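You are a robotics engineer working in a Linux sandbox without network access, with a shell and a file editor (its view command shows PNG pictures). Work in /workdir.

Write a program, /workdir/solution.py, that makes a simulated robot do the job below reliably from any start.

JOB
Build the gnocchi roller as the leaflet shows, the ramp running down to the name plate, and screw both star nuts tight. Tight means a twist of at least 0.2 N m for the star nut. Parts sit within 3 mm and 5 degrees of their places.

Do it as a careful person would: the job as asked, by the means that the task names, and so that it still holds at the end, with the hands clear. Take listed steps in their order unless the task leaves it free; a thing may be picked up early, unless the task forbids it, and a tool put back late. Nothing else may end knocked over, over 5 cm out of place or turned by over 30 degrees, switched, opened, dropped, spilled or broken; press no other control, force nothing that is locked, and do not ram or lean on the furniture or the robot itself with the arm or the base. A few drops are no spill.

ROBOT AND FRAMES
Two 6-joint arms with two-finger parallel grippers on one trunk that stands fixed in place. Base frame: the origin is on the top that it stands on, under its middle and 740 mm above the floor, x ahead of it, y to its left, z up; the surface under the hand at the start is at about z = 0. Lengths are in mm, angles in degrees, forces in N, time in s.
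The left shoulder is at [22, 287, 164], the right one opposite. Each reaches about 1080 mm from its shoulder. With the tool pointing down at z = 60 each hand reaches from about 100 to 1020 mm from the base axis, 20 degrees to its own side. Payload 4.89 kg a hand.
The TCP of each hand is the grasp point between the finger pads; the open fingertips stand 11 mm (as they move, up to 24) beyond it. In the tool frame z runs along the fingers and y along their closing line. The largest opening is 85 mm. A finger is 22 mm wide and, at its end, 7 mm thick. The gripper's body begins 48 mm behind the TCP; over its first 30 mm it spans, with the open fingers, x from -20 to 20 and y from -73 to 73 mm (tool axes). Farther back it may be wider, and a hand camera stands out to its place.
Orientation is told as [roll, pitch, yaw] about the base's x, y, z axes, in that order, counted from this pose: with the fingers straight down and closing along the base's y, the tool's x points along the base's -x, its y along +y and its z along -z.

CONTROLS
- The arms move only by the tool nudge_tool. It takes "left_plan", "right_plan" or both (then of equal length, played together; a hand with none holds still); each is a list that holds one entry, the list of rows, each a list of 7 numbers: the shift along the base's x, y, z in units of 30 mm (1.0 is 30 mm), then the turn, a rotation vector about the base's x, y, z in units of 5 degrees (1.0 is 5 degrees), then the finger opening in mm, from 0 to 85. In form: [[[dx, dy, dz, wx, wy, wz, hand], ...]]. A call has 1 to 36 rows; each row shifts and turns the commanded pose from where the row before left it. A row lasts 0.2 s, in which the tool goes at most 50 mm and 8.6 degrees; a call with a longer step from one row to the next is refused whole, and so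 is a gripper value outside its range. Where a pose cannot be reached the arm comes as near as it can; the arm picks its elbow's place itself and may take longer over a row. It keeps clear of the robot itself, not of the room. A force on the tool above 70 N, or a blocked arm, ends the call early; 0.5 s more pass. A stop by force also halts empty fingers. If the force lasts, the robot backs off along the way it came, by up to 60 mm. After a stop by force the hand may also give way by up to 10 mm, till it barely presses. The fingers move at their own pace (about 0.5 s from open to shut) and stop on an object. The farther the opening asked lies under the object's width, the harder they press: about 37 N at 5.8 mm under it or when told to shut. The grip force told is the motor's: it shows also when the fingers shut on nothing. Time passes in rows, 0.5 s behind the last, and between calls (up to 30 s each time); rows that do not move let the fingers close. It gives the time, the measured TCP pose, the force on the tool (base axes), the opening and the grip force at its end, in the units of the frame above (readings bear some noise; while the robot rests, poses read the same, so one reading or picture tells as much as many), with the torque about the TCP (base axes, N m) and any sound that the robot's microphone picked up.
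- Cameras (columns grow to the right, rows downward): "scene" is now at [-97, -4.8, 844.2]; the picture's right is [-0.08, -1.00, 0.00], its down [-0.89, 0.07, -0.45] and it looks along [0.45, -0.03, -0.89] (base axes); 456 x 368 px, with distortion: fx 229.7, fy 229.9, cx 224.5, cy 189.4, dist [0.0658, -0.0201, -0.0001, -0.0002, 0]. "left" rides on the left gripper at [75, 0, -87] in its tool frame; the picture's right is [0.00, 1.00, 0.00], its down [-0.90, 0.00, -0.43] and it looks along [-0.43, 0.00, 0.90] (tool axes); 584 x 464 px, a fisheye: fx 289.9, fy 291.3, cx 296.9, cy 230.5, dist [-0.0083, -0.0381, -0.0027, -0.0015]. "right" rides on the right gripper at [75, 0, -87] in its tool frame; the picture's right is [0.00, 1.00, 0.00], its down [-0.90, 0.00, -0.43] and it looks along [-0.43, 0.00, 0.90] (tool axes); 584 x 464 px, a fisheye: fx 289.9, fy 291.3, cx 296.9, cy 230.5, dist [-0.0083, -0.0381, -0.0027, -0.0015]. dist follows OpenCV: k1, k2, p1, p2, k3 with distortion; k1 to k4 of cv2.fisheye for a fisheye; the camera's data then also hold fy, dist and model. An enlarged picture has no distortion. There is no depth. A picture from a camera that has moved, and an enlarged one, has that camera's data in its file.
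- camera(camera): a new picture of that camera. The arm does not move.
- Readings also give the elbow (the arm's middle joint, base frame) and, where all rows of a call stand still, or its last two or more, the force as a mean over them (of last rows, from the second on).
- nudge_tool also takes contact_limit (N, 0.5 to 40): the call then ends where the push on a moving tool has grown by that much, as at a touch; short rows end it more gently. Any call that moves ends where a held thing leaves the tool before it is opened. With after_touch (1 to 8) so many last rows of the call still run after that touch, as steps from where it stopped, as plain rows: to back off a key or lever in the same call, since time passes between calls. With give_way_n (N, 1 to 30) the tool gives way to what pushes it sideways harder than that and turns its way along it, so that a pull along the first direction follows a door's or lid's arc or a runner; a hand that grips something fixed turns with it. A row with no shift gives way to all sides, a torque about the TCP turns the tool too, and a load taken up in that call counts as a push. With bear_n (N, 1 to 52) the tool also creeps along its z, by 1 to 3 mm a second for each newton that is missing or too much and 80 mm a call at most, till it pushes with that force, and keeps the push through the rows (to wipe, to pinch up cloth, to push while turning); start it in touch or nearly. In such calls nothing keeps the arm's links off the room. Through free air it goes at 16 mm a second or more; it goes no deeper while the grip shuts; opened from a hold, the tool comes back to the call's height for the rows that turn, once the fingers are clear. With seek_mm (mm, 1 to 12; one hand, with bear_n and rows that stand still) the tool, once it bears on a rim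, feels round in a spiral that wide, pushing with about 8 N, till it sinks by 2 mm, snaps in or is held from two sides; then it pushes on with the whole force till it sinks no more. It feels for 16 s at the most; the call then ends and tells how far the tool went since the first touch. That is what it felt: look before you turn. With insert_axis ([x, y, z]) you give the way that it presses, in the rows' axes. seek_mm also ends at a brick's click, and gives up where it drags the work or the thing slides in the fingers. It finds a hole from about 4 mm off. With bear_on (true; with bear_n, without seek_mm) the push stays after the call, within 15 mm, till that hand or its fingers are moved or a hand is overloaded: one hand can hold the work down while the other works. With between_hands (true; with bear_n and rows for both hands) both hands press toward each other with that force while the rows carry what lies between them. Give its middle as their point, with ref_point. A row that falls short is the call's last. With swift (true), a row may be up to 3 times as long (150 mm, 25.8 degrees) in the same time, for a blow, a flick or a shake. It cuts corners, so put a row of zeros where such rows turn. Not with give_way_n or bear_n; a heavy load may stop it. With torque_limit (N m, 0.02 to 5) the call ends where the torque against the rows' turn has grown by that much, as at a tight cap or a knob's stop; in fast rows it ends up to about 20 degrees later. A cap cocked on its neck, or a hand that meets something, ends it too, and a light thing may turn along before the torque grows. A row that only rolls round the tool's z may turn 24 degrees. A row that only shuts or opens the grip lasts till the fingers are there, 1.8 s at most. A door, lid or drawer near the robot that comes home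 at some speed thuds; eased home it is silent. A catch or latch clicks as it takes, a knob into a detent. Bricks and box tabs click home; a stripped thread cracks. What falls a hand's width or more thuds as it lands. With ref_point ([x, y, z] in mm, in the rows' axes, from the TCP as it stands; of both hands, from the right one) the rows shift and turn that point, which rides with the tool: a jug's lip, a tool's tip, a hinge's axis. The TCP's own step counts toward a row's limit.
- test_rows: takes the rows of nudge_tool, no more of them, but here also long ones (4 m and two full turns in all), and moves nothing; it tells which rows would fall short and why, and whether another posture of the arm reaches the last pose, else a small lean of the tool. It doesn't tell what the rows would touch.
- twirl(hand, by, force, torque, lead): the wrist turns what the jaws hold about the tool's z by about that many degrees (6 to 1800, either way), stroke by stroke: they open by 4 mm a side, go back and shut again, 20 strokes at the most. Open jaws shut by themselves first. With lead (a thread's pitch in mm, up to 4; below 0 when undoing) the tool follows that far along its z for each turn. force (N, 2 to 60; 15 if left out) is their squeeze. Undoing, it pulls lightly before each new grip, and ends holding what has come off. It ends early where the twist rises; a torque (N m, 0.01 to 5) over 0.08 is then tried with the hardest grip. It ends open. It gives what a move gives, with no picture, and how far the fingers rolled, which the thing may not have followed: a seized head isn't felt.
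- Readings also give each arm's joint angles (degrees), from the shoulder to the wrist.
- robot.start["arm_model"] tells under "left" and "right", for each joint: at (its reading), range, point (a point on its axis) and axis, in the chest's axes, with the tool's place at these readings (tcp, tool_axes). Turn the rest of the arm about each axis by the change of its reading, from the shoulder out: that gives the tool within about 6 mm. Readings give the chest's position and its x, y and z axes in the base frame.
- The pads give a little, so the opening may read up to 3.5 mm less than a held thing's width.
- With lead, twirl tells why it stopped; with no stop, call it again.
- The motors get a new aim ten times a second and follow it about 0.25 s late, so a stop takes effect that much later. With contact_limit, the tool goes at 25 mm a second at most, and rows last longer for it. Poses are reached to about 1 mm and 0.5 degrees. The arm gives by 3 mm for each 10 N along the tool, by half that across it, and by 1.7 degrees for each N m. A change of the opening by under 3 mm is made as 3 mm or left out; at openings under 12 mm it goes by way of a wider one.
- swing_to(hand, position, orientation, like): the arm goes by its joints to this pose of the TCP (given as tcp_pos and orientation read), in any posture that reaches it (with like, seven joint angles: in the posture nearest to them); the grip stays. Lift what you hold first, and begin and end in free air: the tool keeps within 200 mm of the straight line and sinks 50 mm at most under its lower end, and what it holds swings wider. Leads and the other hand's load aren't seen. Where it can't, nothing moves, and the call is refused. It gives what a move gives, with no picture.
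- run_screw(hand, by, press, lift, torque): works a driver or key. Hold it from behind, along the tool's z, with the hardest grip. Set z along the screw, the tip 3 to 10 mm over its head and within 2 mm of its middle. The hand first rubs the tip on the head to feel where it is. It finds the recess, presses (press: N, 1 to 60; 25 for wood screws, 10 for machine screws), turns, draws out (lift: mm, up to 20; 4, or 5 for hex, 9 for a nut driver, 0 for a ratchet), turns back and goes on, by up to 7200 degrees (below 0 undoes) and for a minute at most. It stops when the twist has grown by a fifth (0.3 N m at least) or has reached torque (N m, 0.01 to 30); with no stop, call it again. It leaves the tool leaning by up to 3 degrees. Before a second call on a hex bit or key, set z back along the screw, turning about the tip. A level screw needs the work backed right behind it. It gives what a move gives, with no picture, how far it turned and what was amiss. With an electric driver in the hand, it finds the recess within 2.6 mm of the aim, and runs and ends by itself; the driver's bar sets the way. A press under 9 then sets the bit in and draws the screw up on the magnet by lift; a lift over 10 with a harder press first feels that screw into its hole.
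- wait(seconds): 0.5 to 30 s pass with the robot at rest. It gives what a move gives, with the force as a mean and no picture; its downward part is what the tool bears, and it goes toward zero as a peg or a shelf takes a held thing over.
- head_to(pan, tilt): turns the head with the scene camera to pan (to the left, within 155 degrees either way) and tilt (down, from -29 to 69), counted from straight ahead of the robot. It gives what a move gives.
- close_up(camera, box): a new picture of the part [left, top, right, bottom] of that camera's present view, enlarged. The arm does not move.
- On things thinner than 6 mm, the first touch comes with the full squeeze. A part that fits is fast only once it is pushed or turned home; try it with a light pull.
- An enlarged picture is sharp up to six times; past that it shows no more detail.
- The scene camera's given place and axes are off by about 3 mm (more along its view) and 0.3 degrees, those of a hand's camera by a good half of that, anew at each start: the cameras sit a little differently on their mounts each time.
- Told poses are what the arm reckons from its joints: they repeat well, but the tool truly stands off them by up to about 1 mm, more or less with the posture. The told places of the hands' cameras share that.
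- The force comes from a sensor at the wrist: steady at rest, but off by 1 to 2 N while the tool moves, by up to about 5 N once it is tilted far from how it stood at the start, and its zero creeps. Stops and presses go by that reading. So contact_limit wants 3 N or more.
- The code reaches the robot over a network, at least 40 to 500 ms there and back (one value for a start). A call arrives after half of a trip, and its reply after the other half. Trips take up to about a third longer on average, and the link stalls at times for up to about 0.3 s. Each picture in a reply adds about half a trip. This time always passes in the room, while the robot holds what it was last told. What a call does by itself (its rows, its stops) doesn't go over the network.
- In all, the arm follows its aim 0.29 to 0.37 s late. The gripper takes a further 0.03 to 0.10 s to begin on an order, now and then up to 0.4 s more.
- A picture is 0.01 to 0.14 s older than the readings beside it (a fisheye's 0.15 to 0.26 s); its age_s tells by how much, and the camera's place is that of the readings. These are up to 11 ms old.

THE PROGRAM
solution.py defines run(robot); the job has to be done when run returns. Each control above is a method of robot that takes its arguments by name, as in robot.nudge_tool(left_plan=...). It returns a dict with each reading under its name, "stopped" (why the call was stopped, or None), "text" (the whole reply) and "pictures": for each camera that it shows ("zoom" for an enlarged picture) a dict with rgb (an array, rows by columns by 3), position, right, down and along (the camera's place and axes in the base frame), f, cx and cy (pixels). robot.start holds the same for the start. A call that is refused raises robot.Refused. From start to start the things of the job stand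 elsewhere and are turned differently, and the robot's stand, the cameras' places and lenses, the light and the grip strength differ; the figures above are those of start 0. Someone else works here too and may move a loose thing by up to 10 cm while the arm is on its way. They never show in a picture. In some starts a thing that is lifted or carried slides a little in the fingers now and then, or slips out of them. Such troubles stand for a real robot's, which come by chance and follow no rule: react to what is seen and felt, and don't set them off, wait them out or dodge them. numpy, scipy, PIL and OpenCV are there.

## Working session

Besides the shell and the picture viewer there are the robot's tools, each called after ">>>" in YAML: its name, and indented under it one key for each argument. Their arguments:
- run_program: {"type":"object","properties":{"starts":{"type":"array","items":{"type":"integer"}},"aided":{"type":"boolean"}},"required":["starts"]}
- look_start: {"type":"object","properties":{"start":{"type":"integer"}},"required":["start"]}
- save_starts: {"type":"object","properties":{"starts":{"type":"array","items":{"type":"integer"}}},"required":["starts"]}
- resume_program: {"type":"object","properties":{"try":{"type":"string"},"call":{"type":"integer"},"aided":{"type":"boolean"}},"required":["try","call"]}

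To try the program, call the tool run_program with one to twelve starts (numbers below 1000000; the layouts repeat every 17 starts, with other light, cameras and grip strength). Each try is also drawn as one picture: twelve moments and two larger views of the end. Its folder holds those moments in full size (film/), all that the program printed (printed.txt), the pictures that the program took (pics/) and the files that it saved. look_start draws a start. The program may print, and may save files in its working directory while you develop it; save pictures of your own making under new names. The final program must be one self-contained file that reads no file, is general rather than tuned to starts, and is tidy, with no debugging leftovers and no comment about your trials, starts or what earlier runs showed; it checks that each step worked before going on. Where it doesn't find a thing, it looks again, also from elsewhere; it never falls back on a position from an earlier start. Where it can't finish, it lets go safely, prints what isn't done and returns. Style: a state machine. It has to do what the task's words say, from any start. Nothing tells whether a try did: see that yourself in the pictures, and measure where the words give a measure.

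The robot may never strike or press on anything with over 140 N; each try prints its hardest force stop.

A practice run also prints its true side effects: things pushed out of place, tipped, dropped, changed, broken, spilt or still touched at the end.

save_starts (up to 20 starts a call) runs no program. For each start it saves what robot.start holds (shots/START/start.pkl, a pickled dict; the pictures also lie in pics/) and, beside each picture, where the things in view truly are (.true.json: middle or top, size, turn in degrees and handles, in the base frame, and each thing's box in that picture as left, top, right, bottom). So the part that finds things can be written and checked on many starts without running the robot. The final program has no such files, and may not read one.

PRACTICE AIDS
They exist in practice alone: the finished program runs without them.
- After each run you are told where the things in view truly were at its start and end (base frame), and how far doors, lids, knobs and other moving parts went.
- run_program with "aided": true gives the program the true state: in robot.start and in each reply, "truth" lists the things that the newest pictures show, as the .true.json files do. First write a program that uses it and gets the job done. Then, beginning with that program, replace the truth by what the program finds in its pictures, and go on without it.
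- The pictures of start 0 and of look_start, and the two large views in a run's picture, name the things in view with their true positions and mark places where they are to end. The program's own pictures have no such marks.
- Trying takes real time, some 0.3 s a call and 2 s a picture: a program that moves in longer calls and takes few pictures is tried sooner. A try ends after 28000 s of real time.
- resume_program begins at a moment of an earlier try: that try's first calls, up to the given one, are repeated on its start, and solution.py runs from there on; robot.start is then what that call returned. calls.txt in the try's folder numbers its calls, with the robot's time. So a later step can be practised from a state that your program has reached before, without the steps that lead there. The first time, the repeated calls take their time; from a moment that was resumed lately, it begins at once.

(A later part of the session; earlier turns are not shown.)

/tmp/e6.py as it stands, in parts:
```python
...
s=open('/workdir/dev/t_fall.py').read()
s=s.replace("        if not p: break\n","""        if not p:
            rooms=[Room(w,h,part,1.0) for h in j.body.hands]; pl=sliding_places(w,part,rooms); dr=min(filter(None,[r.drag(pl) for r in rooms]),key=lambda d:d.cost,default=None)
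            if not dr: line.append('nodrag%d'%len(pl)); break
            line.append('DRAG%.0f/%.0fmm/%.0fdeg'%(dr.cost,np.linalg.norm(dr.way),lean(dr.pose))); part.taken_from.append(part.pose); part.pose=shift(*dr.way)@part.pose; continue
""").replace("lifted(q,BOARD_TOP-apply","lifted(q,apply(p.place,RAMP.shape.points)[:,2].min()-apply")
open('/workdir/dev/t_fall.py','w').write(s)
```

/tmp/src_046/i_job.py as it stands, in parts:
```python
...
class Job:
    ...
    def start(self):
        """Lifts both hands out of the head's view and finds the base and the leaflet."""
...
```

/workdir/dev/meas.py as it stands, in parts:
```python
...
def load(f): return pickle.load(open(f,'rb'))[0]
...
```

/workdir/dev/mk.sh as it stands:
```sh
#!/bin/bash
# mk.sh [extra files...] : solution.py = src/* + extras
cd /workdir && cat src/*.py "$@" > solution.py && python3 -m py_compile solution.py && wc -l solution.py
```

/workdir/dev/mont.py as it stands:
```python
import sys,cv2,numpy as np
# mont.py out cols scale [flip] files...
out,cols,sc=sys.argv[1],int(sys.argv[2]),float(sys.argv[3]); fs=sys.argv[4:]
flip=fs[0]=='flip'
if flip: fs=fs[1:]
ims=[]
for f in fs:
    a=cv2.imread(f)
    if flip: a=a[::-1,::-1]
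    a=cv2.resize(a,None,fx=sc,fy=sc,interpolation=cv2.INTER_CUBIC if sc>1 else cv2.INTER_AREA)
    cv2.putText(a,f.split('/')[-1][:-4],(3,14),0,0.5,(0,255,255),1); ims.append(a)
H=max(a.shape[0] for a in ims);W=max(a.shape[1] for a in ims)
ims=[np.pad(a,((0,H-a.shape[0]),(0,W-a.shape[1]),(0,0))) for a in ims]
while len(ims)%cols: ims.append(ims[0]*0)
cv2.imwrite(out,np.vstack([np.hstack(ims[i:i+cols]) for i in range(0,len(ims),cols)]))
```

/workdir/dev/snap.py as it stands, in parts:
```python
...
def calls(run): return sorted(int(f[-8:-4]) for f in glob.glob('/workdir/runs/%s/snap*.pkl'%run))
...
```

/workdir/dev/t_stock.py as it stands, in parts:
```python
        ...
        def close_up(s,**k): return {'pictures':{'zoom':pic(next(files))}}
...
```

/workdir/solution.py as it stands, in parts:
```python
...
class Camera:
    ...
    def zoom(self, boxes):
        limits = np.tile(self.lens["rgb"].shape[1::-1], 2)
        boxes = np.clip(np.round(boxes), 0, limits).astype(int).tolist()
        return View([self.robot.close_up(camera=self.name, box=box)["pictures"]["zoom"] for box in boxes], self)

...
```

View /workdir/view/a.png

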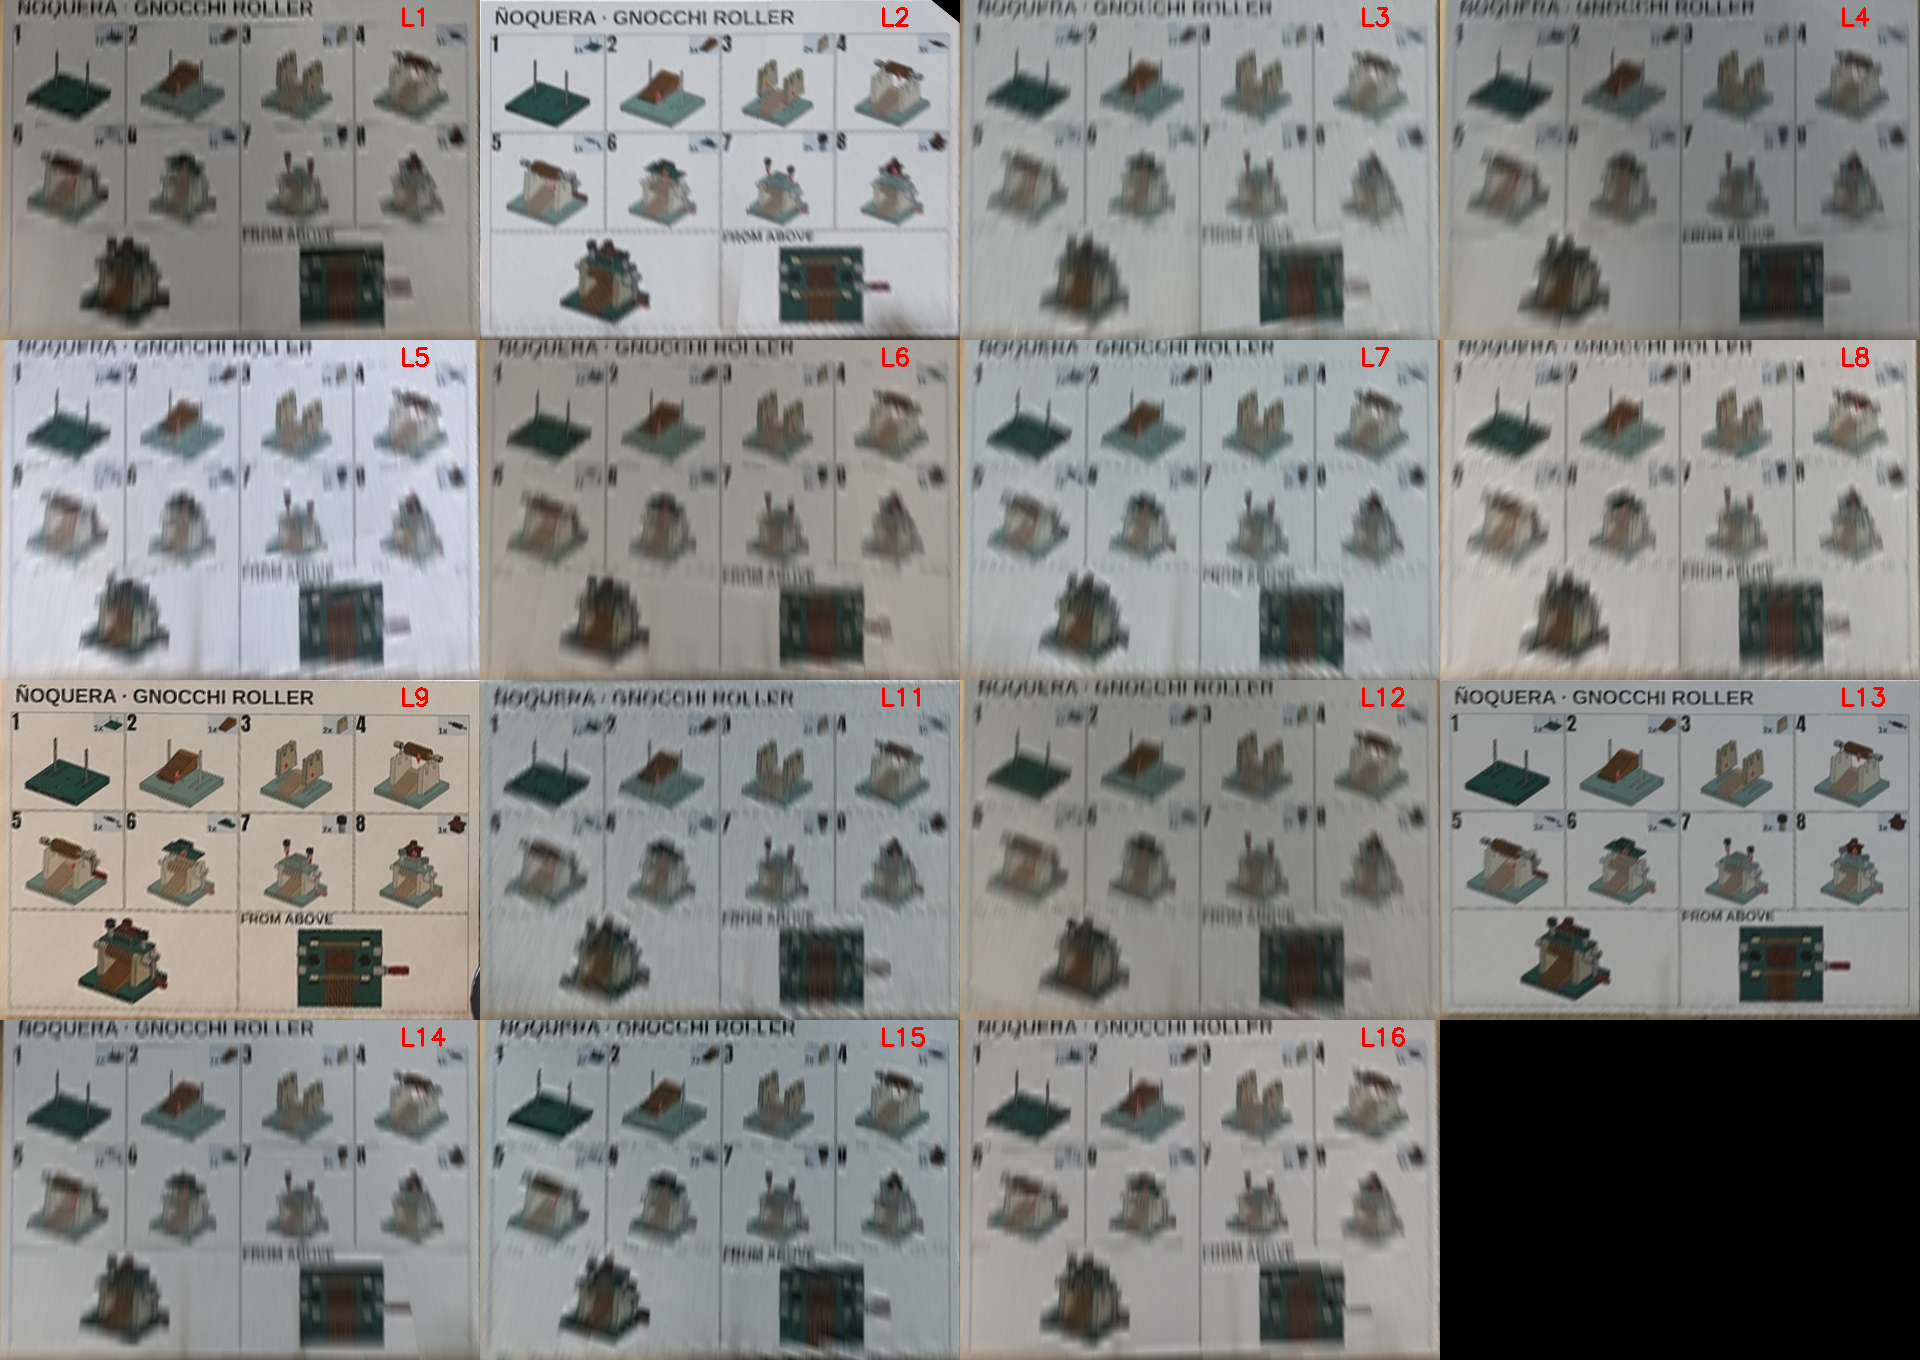

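>>> run_program:
  starts: [102,112,98,99,100,101,103,104]

```text
start 102: the program ran to its end; ended at 977 s after 424 calls; force stops 0; side effects: none; picture: runs/047_start102/film.png
truly, at the start (base frame, mm): gnocchi roller base middle [361.0, -35.0, 61.0], turned 135.0 degrees; ridged ramp middle [474.0, -205.0, 28.0], turned -45.0 degrees; side frame middle [569.0, -314.0, 59.0], turned 135.0 degrees; side frame middle [520.0, -265.0, 59.0], turned 135.0 degrees; plain roller middle [192.0, 65.0, 34.0], turned -128.0 degrees; crank roller middle [141.0, 149.0, 30.0], turned -128.0 degrees; hopper middle [651.0, -177.0, 33.0], turned 135.0 degrees; dough pusher middle [325.0, 124.0, 30.0], turned 177.0 degrees; star nut middle [547.0, -78.0, 29.0], turned -175.0 degrees; star nut middle [156.0, 253.0, 37.0], turned 142.0 degrees; gnocchi roller leaflet middle [158.0, -244.0, 133.0], turned 134.0 degrees; side frame board middle [566.0, -212.0, 19.0], turned 135.0 degrees
truly, at the end (base frame, mm): gnocchi roller base middle [360.0, -35.0, 61.0], turned 135.0 degrees; ridged ramp middle [374.0, -22.0, 32.0], turned 134.0 degrees; side frame middle [315.0, -11.0, 63.0], turned 135.0 degrees; side frame middle [384.0, -80.0, 63.0], turned 135.0 degrees; plain roller middle [337.0, -59.0, 85.0], turned 135.0 degrees; crank roller middle [348.0, -12.0, 68.0], turned 135.0 degrees; hopper middle [350.0, -46.0, 122.0], turned 135.0 degrees; dough pusher middle [351.0, -46.0, 141.0], turned 135.0 degrees; star nut middle [315.0, -11.0, 131.0], turned 107.0 degrees; star nut middle [384.0, -81.0, 131.0], turned 111.0 degrees
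The ramp is in place.
The first side frame is in place.
The second side frame is in place.
The plain roller is in place.
The crank roller is in place.
The hopper is in place.
The first star nut is in place.
The second star nut is in place.
The dough pusher is in place.
The gnocchi roller is built.

start 112: the program ran to its end; ended at 1004 s after 420 calls; force stops 0; side effects: none; picture: runs/047_start112/film.png
truly, at the start (base frame, mm): gnocchi roller base middle [342.0, -11.0, 61.0], turned 136.0 degrees; ridged ramp middle [474.0, -205.0, 28.0], turned -45.0 degrees; side frame middle [569.0, -314.0, 59.0], turned 135.0 degrees; side frame middle [520.0, -265.0, 59.0], turned 135.0 degrees; plain roller middle [199.0, 82.0, 34.0], turned -132.0 degrees; crank roller middle [154.0, 169.0, 30.0], turned -132.0 degrees; hopper middle [675.0, -158.0, 33.0], turned 121.0 degrees; dough pusher middle [326.0, 165.0, 46.0], turned 154.0 degrees; star nut middle [576.0, -66.0, 28.0], turned -57.0 degrees; star nut middle [176.0, 272.0, 37.0], turned 138.0 degrees; gnocchi roller leaflet middle [199.0, -272.0, 133.0], turned 130.0 degrees; side frame board middle [566.0, -212.0, 19.0], turned 135.0 degrees
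truly, at the end (base frame, mm): gnocchi roller base middle [342.0, -12.0, 61.0], turned 135.0 degrees; ridged ramp middle [355.0, 2.0, 32.0], turned 136.0 degrees; side frame middle [296.0, 12.0, 63.0], turned 135.0 degrees; side frame middle [366.0, -56.0, 63.0], turned 135.0 degrees; plain roller middle [319.0, -35.0, 85.0], turned 135.0 degrees; crank roller middle [328.0, 11.0, 68.0], turned 136.0 degrees; hopper middle [332.0, -22.0, 122.0], turned 135.0 degrees; dough pusher middle [332.0, -23.0, 141.0], turned 135.0 degrees; star nut middle [296.0, 12.0, 131.0], turned -121.0 degrees; star nut middle [366.0, -57.0, 131.0], turned 50.0 degrees
The ramp is in place.
The first side frame is in place.
The second side frame is in place.
The plain roller is in place.
The crank roller is in place.
The hopper is in place.
The first star nut is in place.
Setback in SET_DOWN: the hand would not fit at the place with the part held so
The second star nut is in place.
The dough pusher is in place.
The gnocchi roller is built.

start 98: the program ran to its end; ended at 1198 s after 448 calls; force stops 0; side effects: none; picture: runs/047_start98/film.png
truly, at the start (base frame, mm): gnocchi roller base middle [353.0, -15.0, 61.0], turned 138.0 degrees; ridged ramp middle [474.0, -205.0, 28.0], turned -45.0 degrees; side frame middle [569.0, -314.0, 59.0], turned 135.0 degrees; side frame middle [520.0, -265.0, 59.0], turned 135.0 degrees; plain roller middle [225.0, 89.0, 34.0], turned -127.0 degrees; crank roller middle [171.0, 171.0, 30.0], turned -127.0 degrees; hopper middle [651.0, -177.0, 33.0], turned 135.0 degrees; dough pusher middle [326.0, 163.0, 46.0], turned 54.0 degrees; star nut middle [573.0, -193.0, 29.0], turned 150.0 degrees; star nut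 middle [183.0, 275.0, 37.0], turned 143.0 degrees; gnocchi roller leaflet middle [179.0, -257.0, 133.0], turned 131.0 degrees; side frame board middle [566.0, -212.0, 19.0], turned 135.0 degrees
truly, at the end (base frame, mm): gnocchi roller base middle [353.0, -15.0, 61.0], turned 138.0 degrees; ridged ramp middle [366.0, 0.0, 32.0], turned 138.0 degrees; side frame middle [307.0, 7.0, 63.0], turned 138.0 degrees; side frame middle [379.0, -58.0, 63.0], turned 138.0 degrees; plain roller middle [331.0, -39.0, 85.0], turned 138.0 degrees; crank roller middle [339.0, 7.0, 68.0], turned 138.0 degrees; hopper middle [344.0, -25.0, 122.0], turned 138.0 degrees; dough pusher middle [344.0, -25.0, 141.0], turned 138.0 degrees; star nut middle [306.0, 7.0, 131.0], turned 112.0 degrees; star nut middle [379.0, -59.0, 131.0], turned -7.0 degrees
The ramp is in place.
The first side frame is in place.
The second side frame is in place.
The plain roller is in place.
The crank roller is in place.
The hopper is in place.
The first star nut is in place.
The second star nut is in place.
The dough pusher is in place.
The gnocchi roller is built.

start 99: the program ran to its end; ended at 1504 s after 625 calls; force stops 0; side effects: none; picture: runs/047_start99/film.png
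truly, at the start (base frame, mm): gnocchi roller base middle [437.0, 27.0, 61.0], turned 85.0 degrees; ridged ramp middle [390.0, -180.0, 28.0], turned -90.0 degrees; side frame middle [380.0, -325.0, 59.0], turned 90.0 degrees; side frame middle [380.0, -255.0, 59.0], turned 90.0 degrees; plain roller middle [375.0, 232.0, 34.0], turned 179.0 degrees; crank roller middle [412.0, 323.0, 30.0], turned 179.0 degrees; hopper middle [509.0, -319.0, 33.0], turned 74.0 degrees; dough pusher middle [432.0, 168.0, 30.0], turned -6.0 degrees; star nut middle [556.0, -193.0, 29.0], turned -127.0 degrees; star nut middle [499.0, 223.0, 29.0], turned 109.0 degrees; side frame board middle [450.0, -250.0, 19.0], turned 90.0 degrees; roller board middle [417.0, 301.0, 10.0], turned 89.0 degrees
truly, at the end (base frame, mm): gnocchi roller base middle [436.0, 27.0, 61.0], turned 85.0 degrees; ridged ramp middle [456.0, 25.0, 32.0], turned 85.0 degrees; side frame middle [426.0, 77.0, 63.0], turned -95.0 degrees; side frame middle [417.0, -21.0, 63.0], turned 85.0 degrees; plain roller middle [404.0, 29.0, 85.0], turned 85.0 degrees; crank roller middle [445.0, 52.0, 68.0], turned 85.0 degrees; hopper middle [423.0, 29.0, 122.0], turned 86.0 degrees; dough pusher middle [423.0, 29.0, 141.0], turned -94.0 degrees; star nut middle [417.0, -21.0, 131.0], turned -50.0 degrees; star nut middle [426.0, 77.0, 131.0], turned 125.0 degrees
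The ramp is in place.
The first side frame is in place.
Setback in INSERT: the part stopped 7.0 mm above its place
The second side frame is in place.
The plain roller is in place.
Setback in INSERT: the hand would not fit at the place with the part held so
The crank roller is in place.
The hopper is in place.
Setback in CARRY: stopped in row 11 (right hand): the held thing left the tool; the commanded pose is now the measured one
Setback in CARRY: stopped in row 7 (right hand): the held thing left the tool; the commanded pose is now the measured one
The first star nut is in place.
Setback in CARRY: stopped in row 7 (right hand): the held thing left the tool; the commanded pose is now the measured one
The second star nut is in place.
The dough pusher is in place.
The gnocchi roller is built.

start 100: the program ran to its end; ended at 1230 s after 470 calls; force stops 0; side effects: none; picture: runs/047_start100/film.png
truly, at the start (base frame, mm): gnocchi roller base middle [430.0, 20.0, 61.0], turned 90.0 degrees; ridged ramp middle [393.0, -183.0, 28.0], turned -91.0 degrees; side frame middle [379.0, -328.0, 59.0], turned 89.0 degrees; side frame middle [381.0, -258.0, 59.0], turned 89.0 degrees; plain roller middle [373.0, 230.0, 34.0], turned 177.0 degrees; crank roller middle [412.0, 321.0, 30.0], turned 177.0 degrees; hopper middle [508.0, -327.0, 33.0], turned -100.0 degrees; dough pusher middle [422.0, 161.0, 30.0], turned 149.0 degrees; star nut middle [544.0, -169.0, 28.0], turned 100.0 degrees; star nut middle [560.0, 150.0, 12.0], turned -19.0 degrees; side frame board middle [451.0, -255.0, 19.0], turned 89.0 degrees; gnocchi roller leaflet middle [170.0, -62.0, 133.0], turned 92.0 degrees; roller board middle [416.0, 298.0, 10.0], turned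 87.0 degrees
truly, at the end (base frame, mm): gnocchi roller base middle [430.0, 20.0, 61.0], turned 90.0 degrees; ridged ramp middle [449.0, 20.0, 32.0], turned 90.0 degrees; side frame middle [414.0, 69.0, 63.0], turned 90.0 degrees; side frame middle [415.0, -29.0, 63.0], turned 90.0 degrees; plain roller middle [397.0, 20.0, 85.0], turned 90.0 degrees; crank roller middle [436.0, 46.0, 68.0], turned 90.0 degrees; hopper middle [415.0, 20.0, 122.0], turned -90.0 degrees; dough pusher middle [416.0, 20.0, 141.0], turned 90.0 degrees; star nut middle [414.0, 69.0, 131.0], turned 1.0 degrees; star nut middle [415.0, -29.0, 131.0], turned -165.0 degrees
The ramp is in place.
The first side frame is in place.
The second side frame is in place.
The plain roller is in place.
The crank roller is in place.
The hopper is in place.
The first star nut is in place.
The second star nut is in place.
The dough pusher is in place.
The gnocchi roller is built.

start 101: the program ran to its end; ended at 1050 s after 429 calls; force stops 0; side effects: none; picture: runs/047_start101/film.png
truly, at the start (base frame, mm): gnocchi roller base middle [445.0, 48.0, 61.0], turned 94.0 degrees; ridged ramp middle [390.0, -180.0, 28.0], turned -90.0 degrees; side frame middle [380.0, -325.0, 59.0], turned 90.0 degrees; side frame middle [380.0, -255.0, 59.0], turned 90.0 degrees; plain roller middle [400.0, 219.0, 34.0], turned 177.0 degrees; crank roller middle [439.0, 310.0, 30.0], turned 177.0 degrees; hopper middle [494.0, -324.0, 33.0], turned 108.0 degrees; dough pusher middle [546.0, 179.0, 46.0], turned 11.0 degrees; star nut middle [567.0, -230.0, 29.0], turned 100.0 degrees; star nut middle [532.0, 358.0, 37.0], turned 87.0 degrees; side frame board middle [450.0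, -250.0, 19.0], turned 90.0 degrees; roller board middle [443.0, 287.0, 10.0], turned 87.0 degrees; gnocchi roller leaflet middle [178.0, 55.0, 133.0], turned 90.0 degrees
truly, at the end (base frame, mm): gnocchi roller base middle [445.0, 48.0, 61.0], turned 94.0 degrees; ridged ramp middle [465.0, 50.0, 32.0], turned 94.0 degrees; side frame middle [426.0, 95.0, 63.0], turned 94.0 degrees; side frame middle [434.0, -3.0, 63.0], turned 94.0 degrees; plain roller middle [412.0, 45.0, 85.0], turned 94.0 degrees; crank roller middle [451.0, 73.0, 68.0], turned 94.0 degrees; hopper middle [431.0, 47.0, 122.0], turned 94.0 degrees; dough pusher middle [431.0, 47.0, 141.0], turned 94.0 degrees; star nut middle [426.0, 95.0, 131.0], turned 77.0 degrees; star nut middle [433.0, -2.0, 131.0], turned 140.0 degrees
The ramp is in place.
The first side frame is in place.
The second side frame is in place.
The plain roller is in place.
The crank roller is in place.
The hopper is in place.
The first star nut is in place.
The second star nut is in place.
The dough pusher is in place.
The gnocchi roller is built.

start 103: the program ran to its end; ended at 1112 s after 444 calls; force stops 0; side effects: none; picture: runs/047_start103/film.png
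truly, at the start (base frame, mm): gnocchi roller base middle [430.0, 20.0, 61.0], turned 90.0 degrees; ridged ramp middle [390.0, -180.0, 28.0], turned -90.0 degrees; side frame middle [380.0, -325.0, 59.0], turned 90.0 degrees; side frame middle [380.0, -255.0, 59.0], turned 90.0 degrees; plain roller middle [426.0, 190.0, 34.0], turned -161.0 degrees; crank roller middle [428.0, 288.0, 30.0], turned -161.0 degrees; hopper middle [566.0, -288.0, 33.0], turned 21.0 degrees; dough pusher middle [554.0, 161.0, 30.0], turned 43.0 degrees; star nut middle [554.0, -150.0, 29.0], turned 117.0 degrees; star nut middle [496.0, 368.0, 37.0], turned 109.0 degrees; side frame board middle [450.0, -250.0, 19.0], turned 90.0 degrees; roller board middle [440.0, 269.0, 10.0], turned 109.0 degrees
truly, at the end (base frame, mm): gnocchi roller base middle [430.0, 20.0, 61.0], turned 90.0 degrees; ridged ramp middle [450.0, 20.0, 32.0], turned 90.0 degrees; side frame middle [415.0, 68.0, 63.0], turned 90.0 degrees; side frame middle [414.0, -30.0, 63.0], turned 90.0 degrees; plain roller middle [396.0, 20.0, 85.0], turned -90.0 degrees; crank roller middle [437.0, 45.0, 68.0], turned 89.0 degrees; hopper middle [416.0, 20.0, 122.0], turned 90.0 degrees; dough pusher middle [416.0, 21.0, 141.0], turned 89.0 degrees; star nut middle [415.0, 69.0, 131.0], turned -109.0 degrees; star nut middle [415.0, -29.0, 131.0], turned 134.0 degrees
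The ramp is in place.
The first side frame is in place.
The second side frame is in place.
The plain roller is in place.
The crank roller is in place.
The hopper is in place.
The first star nut is in place.
The second star nut is in place.
The dough pusher is in place.
The gnocchi roller is built.

start 104: the program ran to its end; ended at 1441 s after 601 calls; force stops 0; side effects: none; picture: runs/047_start104/film.png
truly, at the start (base frame, mm): gnocchi roller base middle [364.0, 45.0, 61.0], turned 49.0 degrees; ridged ramp middle [148.0, -50.0, 28.0], turned -135.0 degrees; side frame middle [39.0, -145.0, 59.0], turned 45.0 degrees; side frame middle [88.0, -95.0, 59.0], turned 45.0 degrees; plain roller middle [424.0, 247.0, 34.0], turned 134.0 degrees; crank roller middle [514.0, 286.0, 30.0], turned 134.0 degrees; hopper middle [138.0, -248.0, 33.0], turned 41.0 degrees; dough pusher middle [519.0, 151.0, 46.0], turned 44.0 degrees; star nut middle [257.0, -146.0, 37.0], turned 45.0 degrees; star nut middle [615.0, 258.0, 37.0], turned 44.0 degrees; roller board middle [502.0, 267.0, 10.0], turned 44.0 degrees; gnocchi roller leaflet middle [184.0, 239.0, 133.0], turned 60.0 degrees
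truly, at the end (base frame, mm): gnocchi roller base middle [364.0, 44.0, 61.0], turned 49.0 degrees; ridged ramp middle [379.0, 32.0, 32.0], turned 49.0 degrees; side frame middle [385.0, 91.0, 63.0], turned 49.0 degrees; side frame middle [320.0, 17.0, 63.0], turned 49.0 degrees; plain roller middle [338.0, 66.0, 85.0], turned -131.0 degrees; crank roller middle [383.0, 61.0, 67.0], turned 49.0 degrees; hopper middle [352.0, 54.0, 122.0], turned 49.0 degrees; dough pusher middle [353.0, 54.0, 141.0], turned -131.0 degrees; star nut middle [320.0, 17.0, 131.0], turned 34.0 degrees; star nut middle [385.0, 91.0, 131.0], turned 35.0 degrees
Setback in CARRY: stopped in row 8 (right hand): the held thing left the tool; the commanded pose is now the measured one
The ramp is in place.
The first side frame is in place.
The second side frame is in place.
The plain roller is in place.
The crank roller is in place.
The hopper is in place.
The first star nut is in place.
The second star nut is in place.
Setback in CARRY: stopped in row 7 (right hand): the held thing left the tool; the commanded pose is now the measured one
Setback in GRASP: the fingers did not get round the part: the arm leant on something, up to 17 N
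The dough pusher is in place.
The gnocchi roller is built.
```

View /workdir/runs/047_start104/film.png

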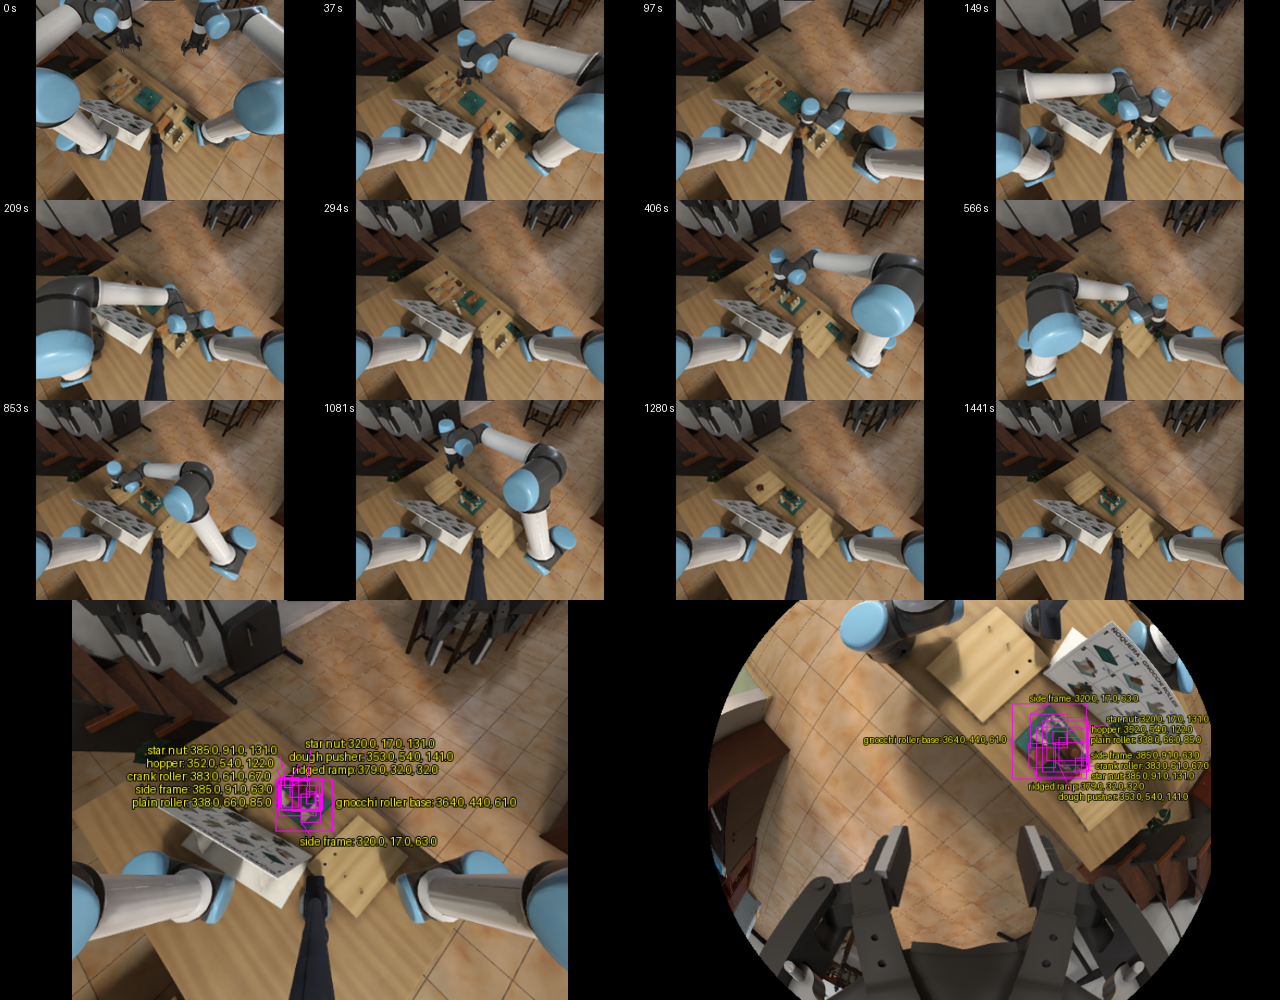

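```bash
cd /workdir && cp solution.py /tmp/solution_047.py; awk '{printf "%s:%s:%s ", $1,$2,substr($4,1,5)}' runs/047_start104/calls.txt | cut -c6800-; echo; python3 - <<'EOF'
import json,glob,os,numpy as np
d='/workdir/runs/047_start104'
cs=[int(l.split()[0]) for l in open(d+'/calls.txt') if 'close_up' in l]
fs=sorted(glob.glob(d+'/pics/*zoom.json'),key=lambda f:int(os.path.basename(f).split('_')[0]))
for c,f in sorted(zip(cs[::-1],fs[::-1])):
    p=json.load(open(f))
    if c>470 and p['position'][2]<800: print(c,os.path.basename(f),np.round(p['position']),np.round(p['along'],2))
EOF
```

```text
nudge 437:876.9:nudge 438:880.7:nudge 439:880.8:close 440:883.0:nudge 441:885.6:nudge 442:885.7:close 443:887.9:nudge 444:889.3:nudge 445:890.7:nudge 446:892.0:nudge 447:894.0:nudge 448:958.8:twirl 449:958.9:close 450:961.5:nudge 451:1024.8:twirl 452:1024.9:close 453:1060.0:twirl 454:1060.1:close 455:1062.5:nudge 456:1065.7:nudge 457:1065.8:close 458:1071.5:nudge 459:1071.5:close 460:1071.7:close 461:1071.8:close 462:1072.0:close 463:1072.1:close 464:1072.3:close 465:1072.4:close 466:1072.5:close 467:1072.7:close 468:1075.3:test_ 469:1075.4:test_ 470:1075.7:test_ 471:1075.9:test_ 472:1081.3:nudge 473:1081.4:close 474:1084.0:nudge 475:1084.1:close 476:1084.5:test_ 477:1085.8:nudge 478:1087.8:nudge 479:1089.2:nudge 480:1090.6:nudge 481:1092.0:nudge 482:1095.1:nudge 483:1096.8:nudge 484:1099.0:nudge 485:1100.9:nudge 486:1102.5:nudge 487:1105.9:nudge 488:1110.7:nudge 489:1110.8:close 490:1110.9:close 491:1111.1:close 492:1111.2:close 493:1111.3:close 494:1111.5:close 495:1111.6:close 496:1111.8:close 497:1111.9:close 498:1142.1:test_ 499:1142.2:test_ 500:1148.0:nudge 501:1148.1:close 502:1180.4:nudge 503:1180.5:close 504:1210.6:test_ 505:1212.0:nudge 506:1213.9:nudge 507:1215.3:nudge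 508:1216.7:nudge 509:1218.1:nudge 510:1221.5:nudge 511:1223.0:nudge 512:1225.2:nudge 513:1230.1:nudge 514:1230.2:close 515:1232.2:nudge 516:1234.0:nudge 517:1234.0:close 518:1237.7:nudge 519:1239.2:nudge 520:1242.7:nudge 521:1242.8:close 522:1279.8:nudge 523:1281.2:test_ 524:1281.4:test_ 525:1282.3:test_ 526:1282.4:test_ 527:1288.0:nudge 528:1288.2:close 529:1290.7:nudge 530:1290.8:close 531:1291.4:test_ 532:1292.8:nudge 533:1294.8:nudge 534:1296.1:nudge 535:1297.5:nudge 536:1298.9:nudge 537:1302.2:nudge 538:1304.0:nudge 539:1307.2:nudge 540:1313.3:nudge 541:1313.4:close 542:1313.5:close 543:1313.7:close 544:1313.8:close 545:1314.0:close 546:1314.1:close 547:1314.3:close 548:1314.4:close 549:1314.6:close 550:1318.1:test_ 551:1318.3:test_ 552:1318.8:test_ 553:1318.9:test_ 554:1326.0:nudge 555:1326.1:close 556:1328.7:nudge 557:1328.8:close 558:1358.9:test_ 559:1360.3:nudge 560:1362.2:nudge 561:1365.6:nudge 562:1367.2:nudge 563:1369.4:nudge 564:1375.0:nudge 565:1375.1:close 566:1377.2:nudge 567:1379.2:nudge 568:1379.3:close 569:1382.8:nudge 570:1384.4:nudge 571:1387.8:nudge 572:1387.9:close 573:1388.8:test_ 574:1389.0:test_ 575:1393.8:nudge 576:1393.9:close 577:1396.3:nudge 578:1396.4:close 579:1396.9:test_ 580:1398.2:nudge 581:1400.2:nudge 582:1401.6:nudge 583:1403.0:nudge 584:1404.3:nudge 585:1407.7:nudge 586:1409.2:nudge 587:1411.4:nudge 588:1415.7:nudge 589:1415.8:close 590:1417.9:nudge 591:1420.2:nudge 592:1420.3:close 593:1422.5:nudge 594:1423.9:nudge 595:1425.2:nudge 596:1426.6:nudge 597:1430.8:nudge 598:1432.4:nudge 599:1435.8:nudge 600:1435.9:close 601:1441.0:nudge 

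473 523_zoom.json [466.  98. 286.] [ 0.3   0.3  -0.91]
475 525_zoom.json [469. 103. 224.] [ 0.29  0.28 -0.91]
501 552_zoom.json [490. 397. 301.] [ 0.07 -0.2  -0.98]
503 554_zoom.json [494. 400. 221.] [ 0.04 -0.21 -0.98]
514 566_zoom.json [441. 297. 180.] [ 0.21 -0.   -0.98]
517 569_zoom.json [441. 298. 165.] [ 0.22 -0.01 -0.97]
521 573_zoom.json [452. 297. 202.] [ 0.22 -0.   -0.98]
528 581_zoom.json [298. 282. 241.] [ 0.84  0.07 -0.54]
530 583_zoom.json [298. 281. 148.] [ 0.85  0.07 -0.53]
555 608_zoom.json [422. 277. 317.] [ 0.13  0.09 -0.99]
557 610_zoom.json [426. 278. 227.] [ 0.1   0.09 -0.99]
565 619_zoom.json [524. 181. 117.] [-0.38  0.86 -0.34]
568 622_zoom.json [525. 181.  99.] [-0.39  0.86 -0.32]
572 626_zoom.json [539. 150. 122.] [-0.39  0.86 -0.32]
576 630_zoom.json [412. 259. 287.] [ 0.35  0.23 -0.91]
578 632_zoom.json [414. 262. 224.] [ 0.35  0.21 -0.91]
589 643_zoom.json [303.  -0. 314.] [ 0.29  0.33 -0.9 ]
592 646_zoom.json [304.   0. 286.] [ 0.28  0.32 -0.91]
600 655_zoom.json [305.   0. 298.] [ 0.28  0.31 -0.91]
```

```bash
cd /workdir && cat > /tmp/peek.py <<'EOF'


def run(robot):
    import pickle
    print(robot.start['text'])
    pickle.dump({k:v for k,v in robot.start.items() if k!='pictures'},open('st.pkl','wb'))
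    p=robot.close_up(camera='scene',box=[20,100,240,300])
    cv2.imwrite('g0.png',p['pictures']['zoom']['rgb'][:,:,::-1])
    p=robot.camera(camera='scene'); print([t for t in p['truth'] if 'leaflet' in str(t)])
    for c in ('left','right'):
        p=robot.camera(camera=c); cv2.imwrite('g_%s.png'%c,p['pictures'][c]['rgb'][:,:,::-1])
EOF
dev/mk.sh /tmp/peek.py
```

```text
2574 solution.py
```

>>> resume_program:
  try: "047_start104"
  call: 537
  aided: true

```text
start 104: the program ran to its end; ended at 1303 s after 4 calls; force stops 0; side effects: noqui nut1 is still touched; picture: runs/048_start104/film.png
truly, at the start (base frame, mm): gnocchi roller base middle [364.0, 45.0, 61.0], turned 49.0 degrees; ridged ramp middle [148.0, -50.0, 28.0], turned -135.0 degrees; side frame middle [39.0, -145.0, 59.0], turned 45.0 degrees; side frame middle [88.0, -95.0, 59.0], turned 45.0 degrees; plain roller middle [424.0, 247.0, 34.0], turned 134.0 degrees; crank roller middle [514.0, 286.0, 30.0], turned 134.0 degrees; hopper middle [138.0, -248.0, 33.0], turned 41.0 degrees; dough pusher middle [519.0, 151.0, 46.0], turned 44.0 degrees; star nut middle [257.0, -146.0, 37.0], turned 45.0 degrees; star nut middle [615.0, 258.0, 37.0], turned 44.0 degrees; roller board middle [502.0, 267.0, 10.0], turned 44.0 degrees; gnocchi roller leaflet middle [184.0, 239.0, 133.0], turned 60.0 degrees
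truly, at the end (base frame, mm): gnocchi roller base middle [364.0, 44.0, 61.0], turned 49.0 degrees; ridged ramp middle [379.0, 32.0, 32.0], turned 49.0 degrees; side frame middle [385.0, 91.0, 63.0], turned 49.0 degrees; side frame middle [320.0, 17.0, 63.0], turned 49.0 degrees; plain roller middle [338.0, 66.0, 85.0], turned -131.0 degrees; crank roller middle [383.0, 61.0, 67.0], turned 49.0 degrees; hopper middle [352.0, 54.0, 122.0], turned 49.0 degrees; dough pusher middle [475.0, 296.0, 36.0], turned -90.0 degrees; star nut middle [320.0, 17.0, 131.0], turned 34.0 degrees; star nut middle [385.0, 91.0, 131.0], turned 35.0 degrees; roller board middle [502.0, 267.0, 10.0], turned 44.0 degrees; gnocchi roller leaflet middle [184.0, 240.0, 133.0], turned 60.0 degrees
time: 1302.2
left_tcp_pos: [289.4, 209.4, 618.8]
left_orientation: [-0.1, -0.1, 0.1]
left_wrist_force: [0.4, -0.1, -0.5]
left_mean force: [0.39, -0.01, -0.36]
left_torque: [0.0, 0.07, -0.01]
left_finger_gap: 55.2
left_gripper_force: 0.1
left_joint angles: [17.0, -12.5, 0.0, 56.5, 44.2, 89.9, 17.1]
left_elbow: [-30.1, 439.9, 579.0]
right_tcp_pos: [444.5, 294.7, 57.3]
right_orientation: [13.9, -31.6, -10.2]
right_wrist_force: [-1.1, -0.2, -1.5]
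right_mean force: [-1.17, -0.26, -1.43]
right_torque: [0.02, -0.25, 0.01]
right_finger_gap: 42.0
right_gripper_force: 0.1
right_joint angles: [58.9, 47.2, 0.0, 80.4, 153.8, 112.9, 59.8]
right_elbow: [214.9, -148.9, 453.1]
right joints allow a turn about the tool's z of: [110.0, -230.0]
the right forearm leant on something, up to 17 N
chest position: [0.0, -0.2, 164.1]
chest axes: [[1.0, 0.0, 0.0002], [0.0, 1.0, 0.0001], [-0.0002, -0.0001, 1.0]]
head pan, tilt: [0.0, 62.0]
[{'name': 'gnocchi roller leaflet', 'centre': [184.0, 240.0, 133.0], 'size': [420.0, 193.0, 265.0], 'yaw': 60.0, 'tilt': 0, 'foot_top_z': [0.0, 265.0]}]
```

```bash
cd /workdir && cp /tmp/solution_047.py solution.py; rm -f view/a.png; python3 dev/mont.py view/a.png 2 1.2 runs/048_start104/g*.png
```

```text
(no output)
```

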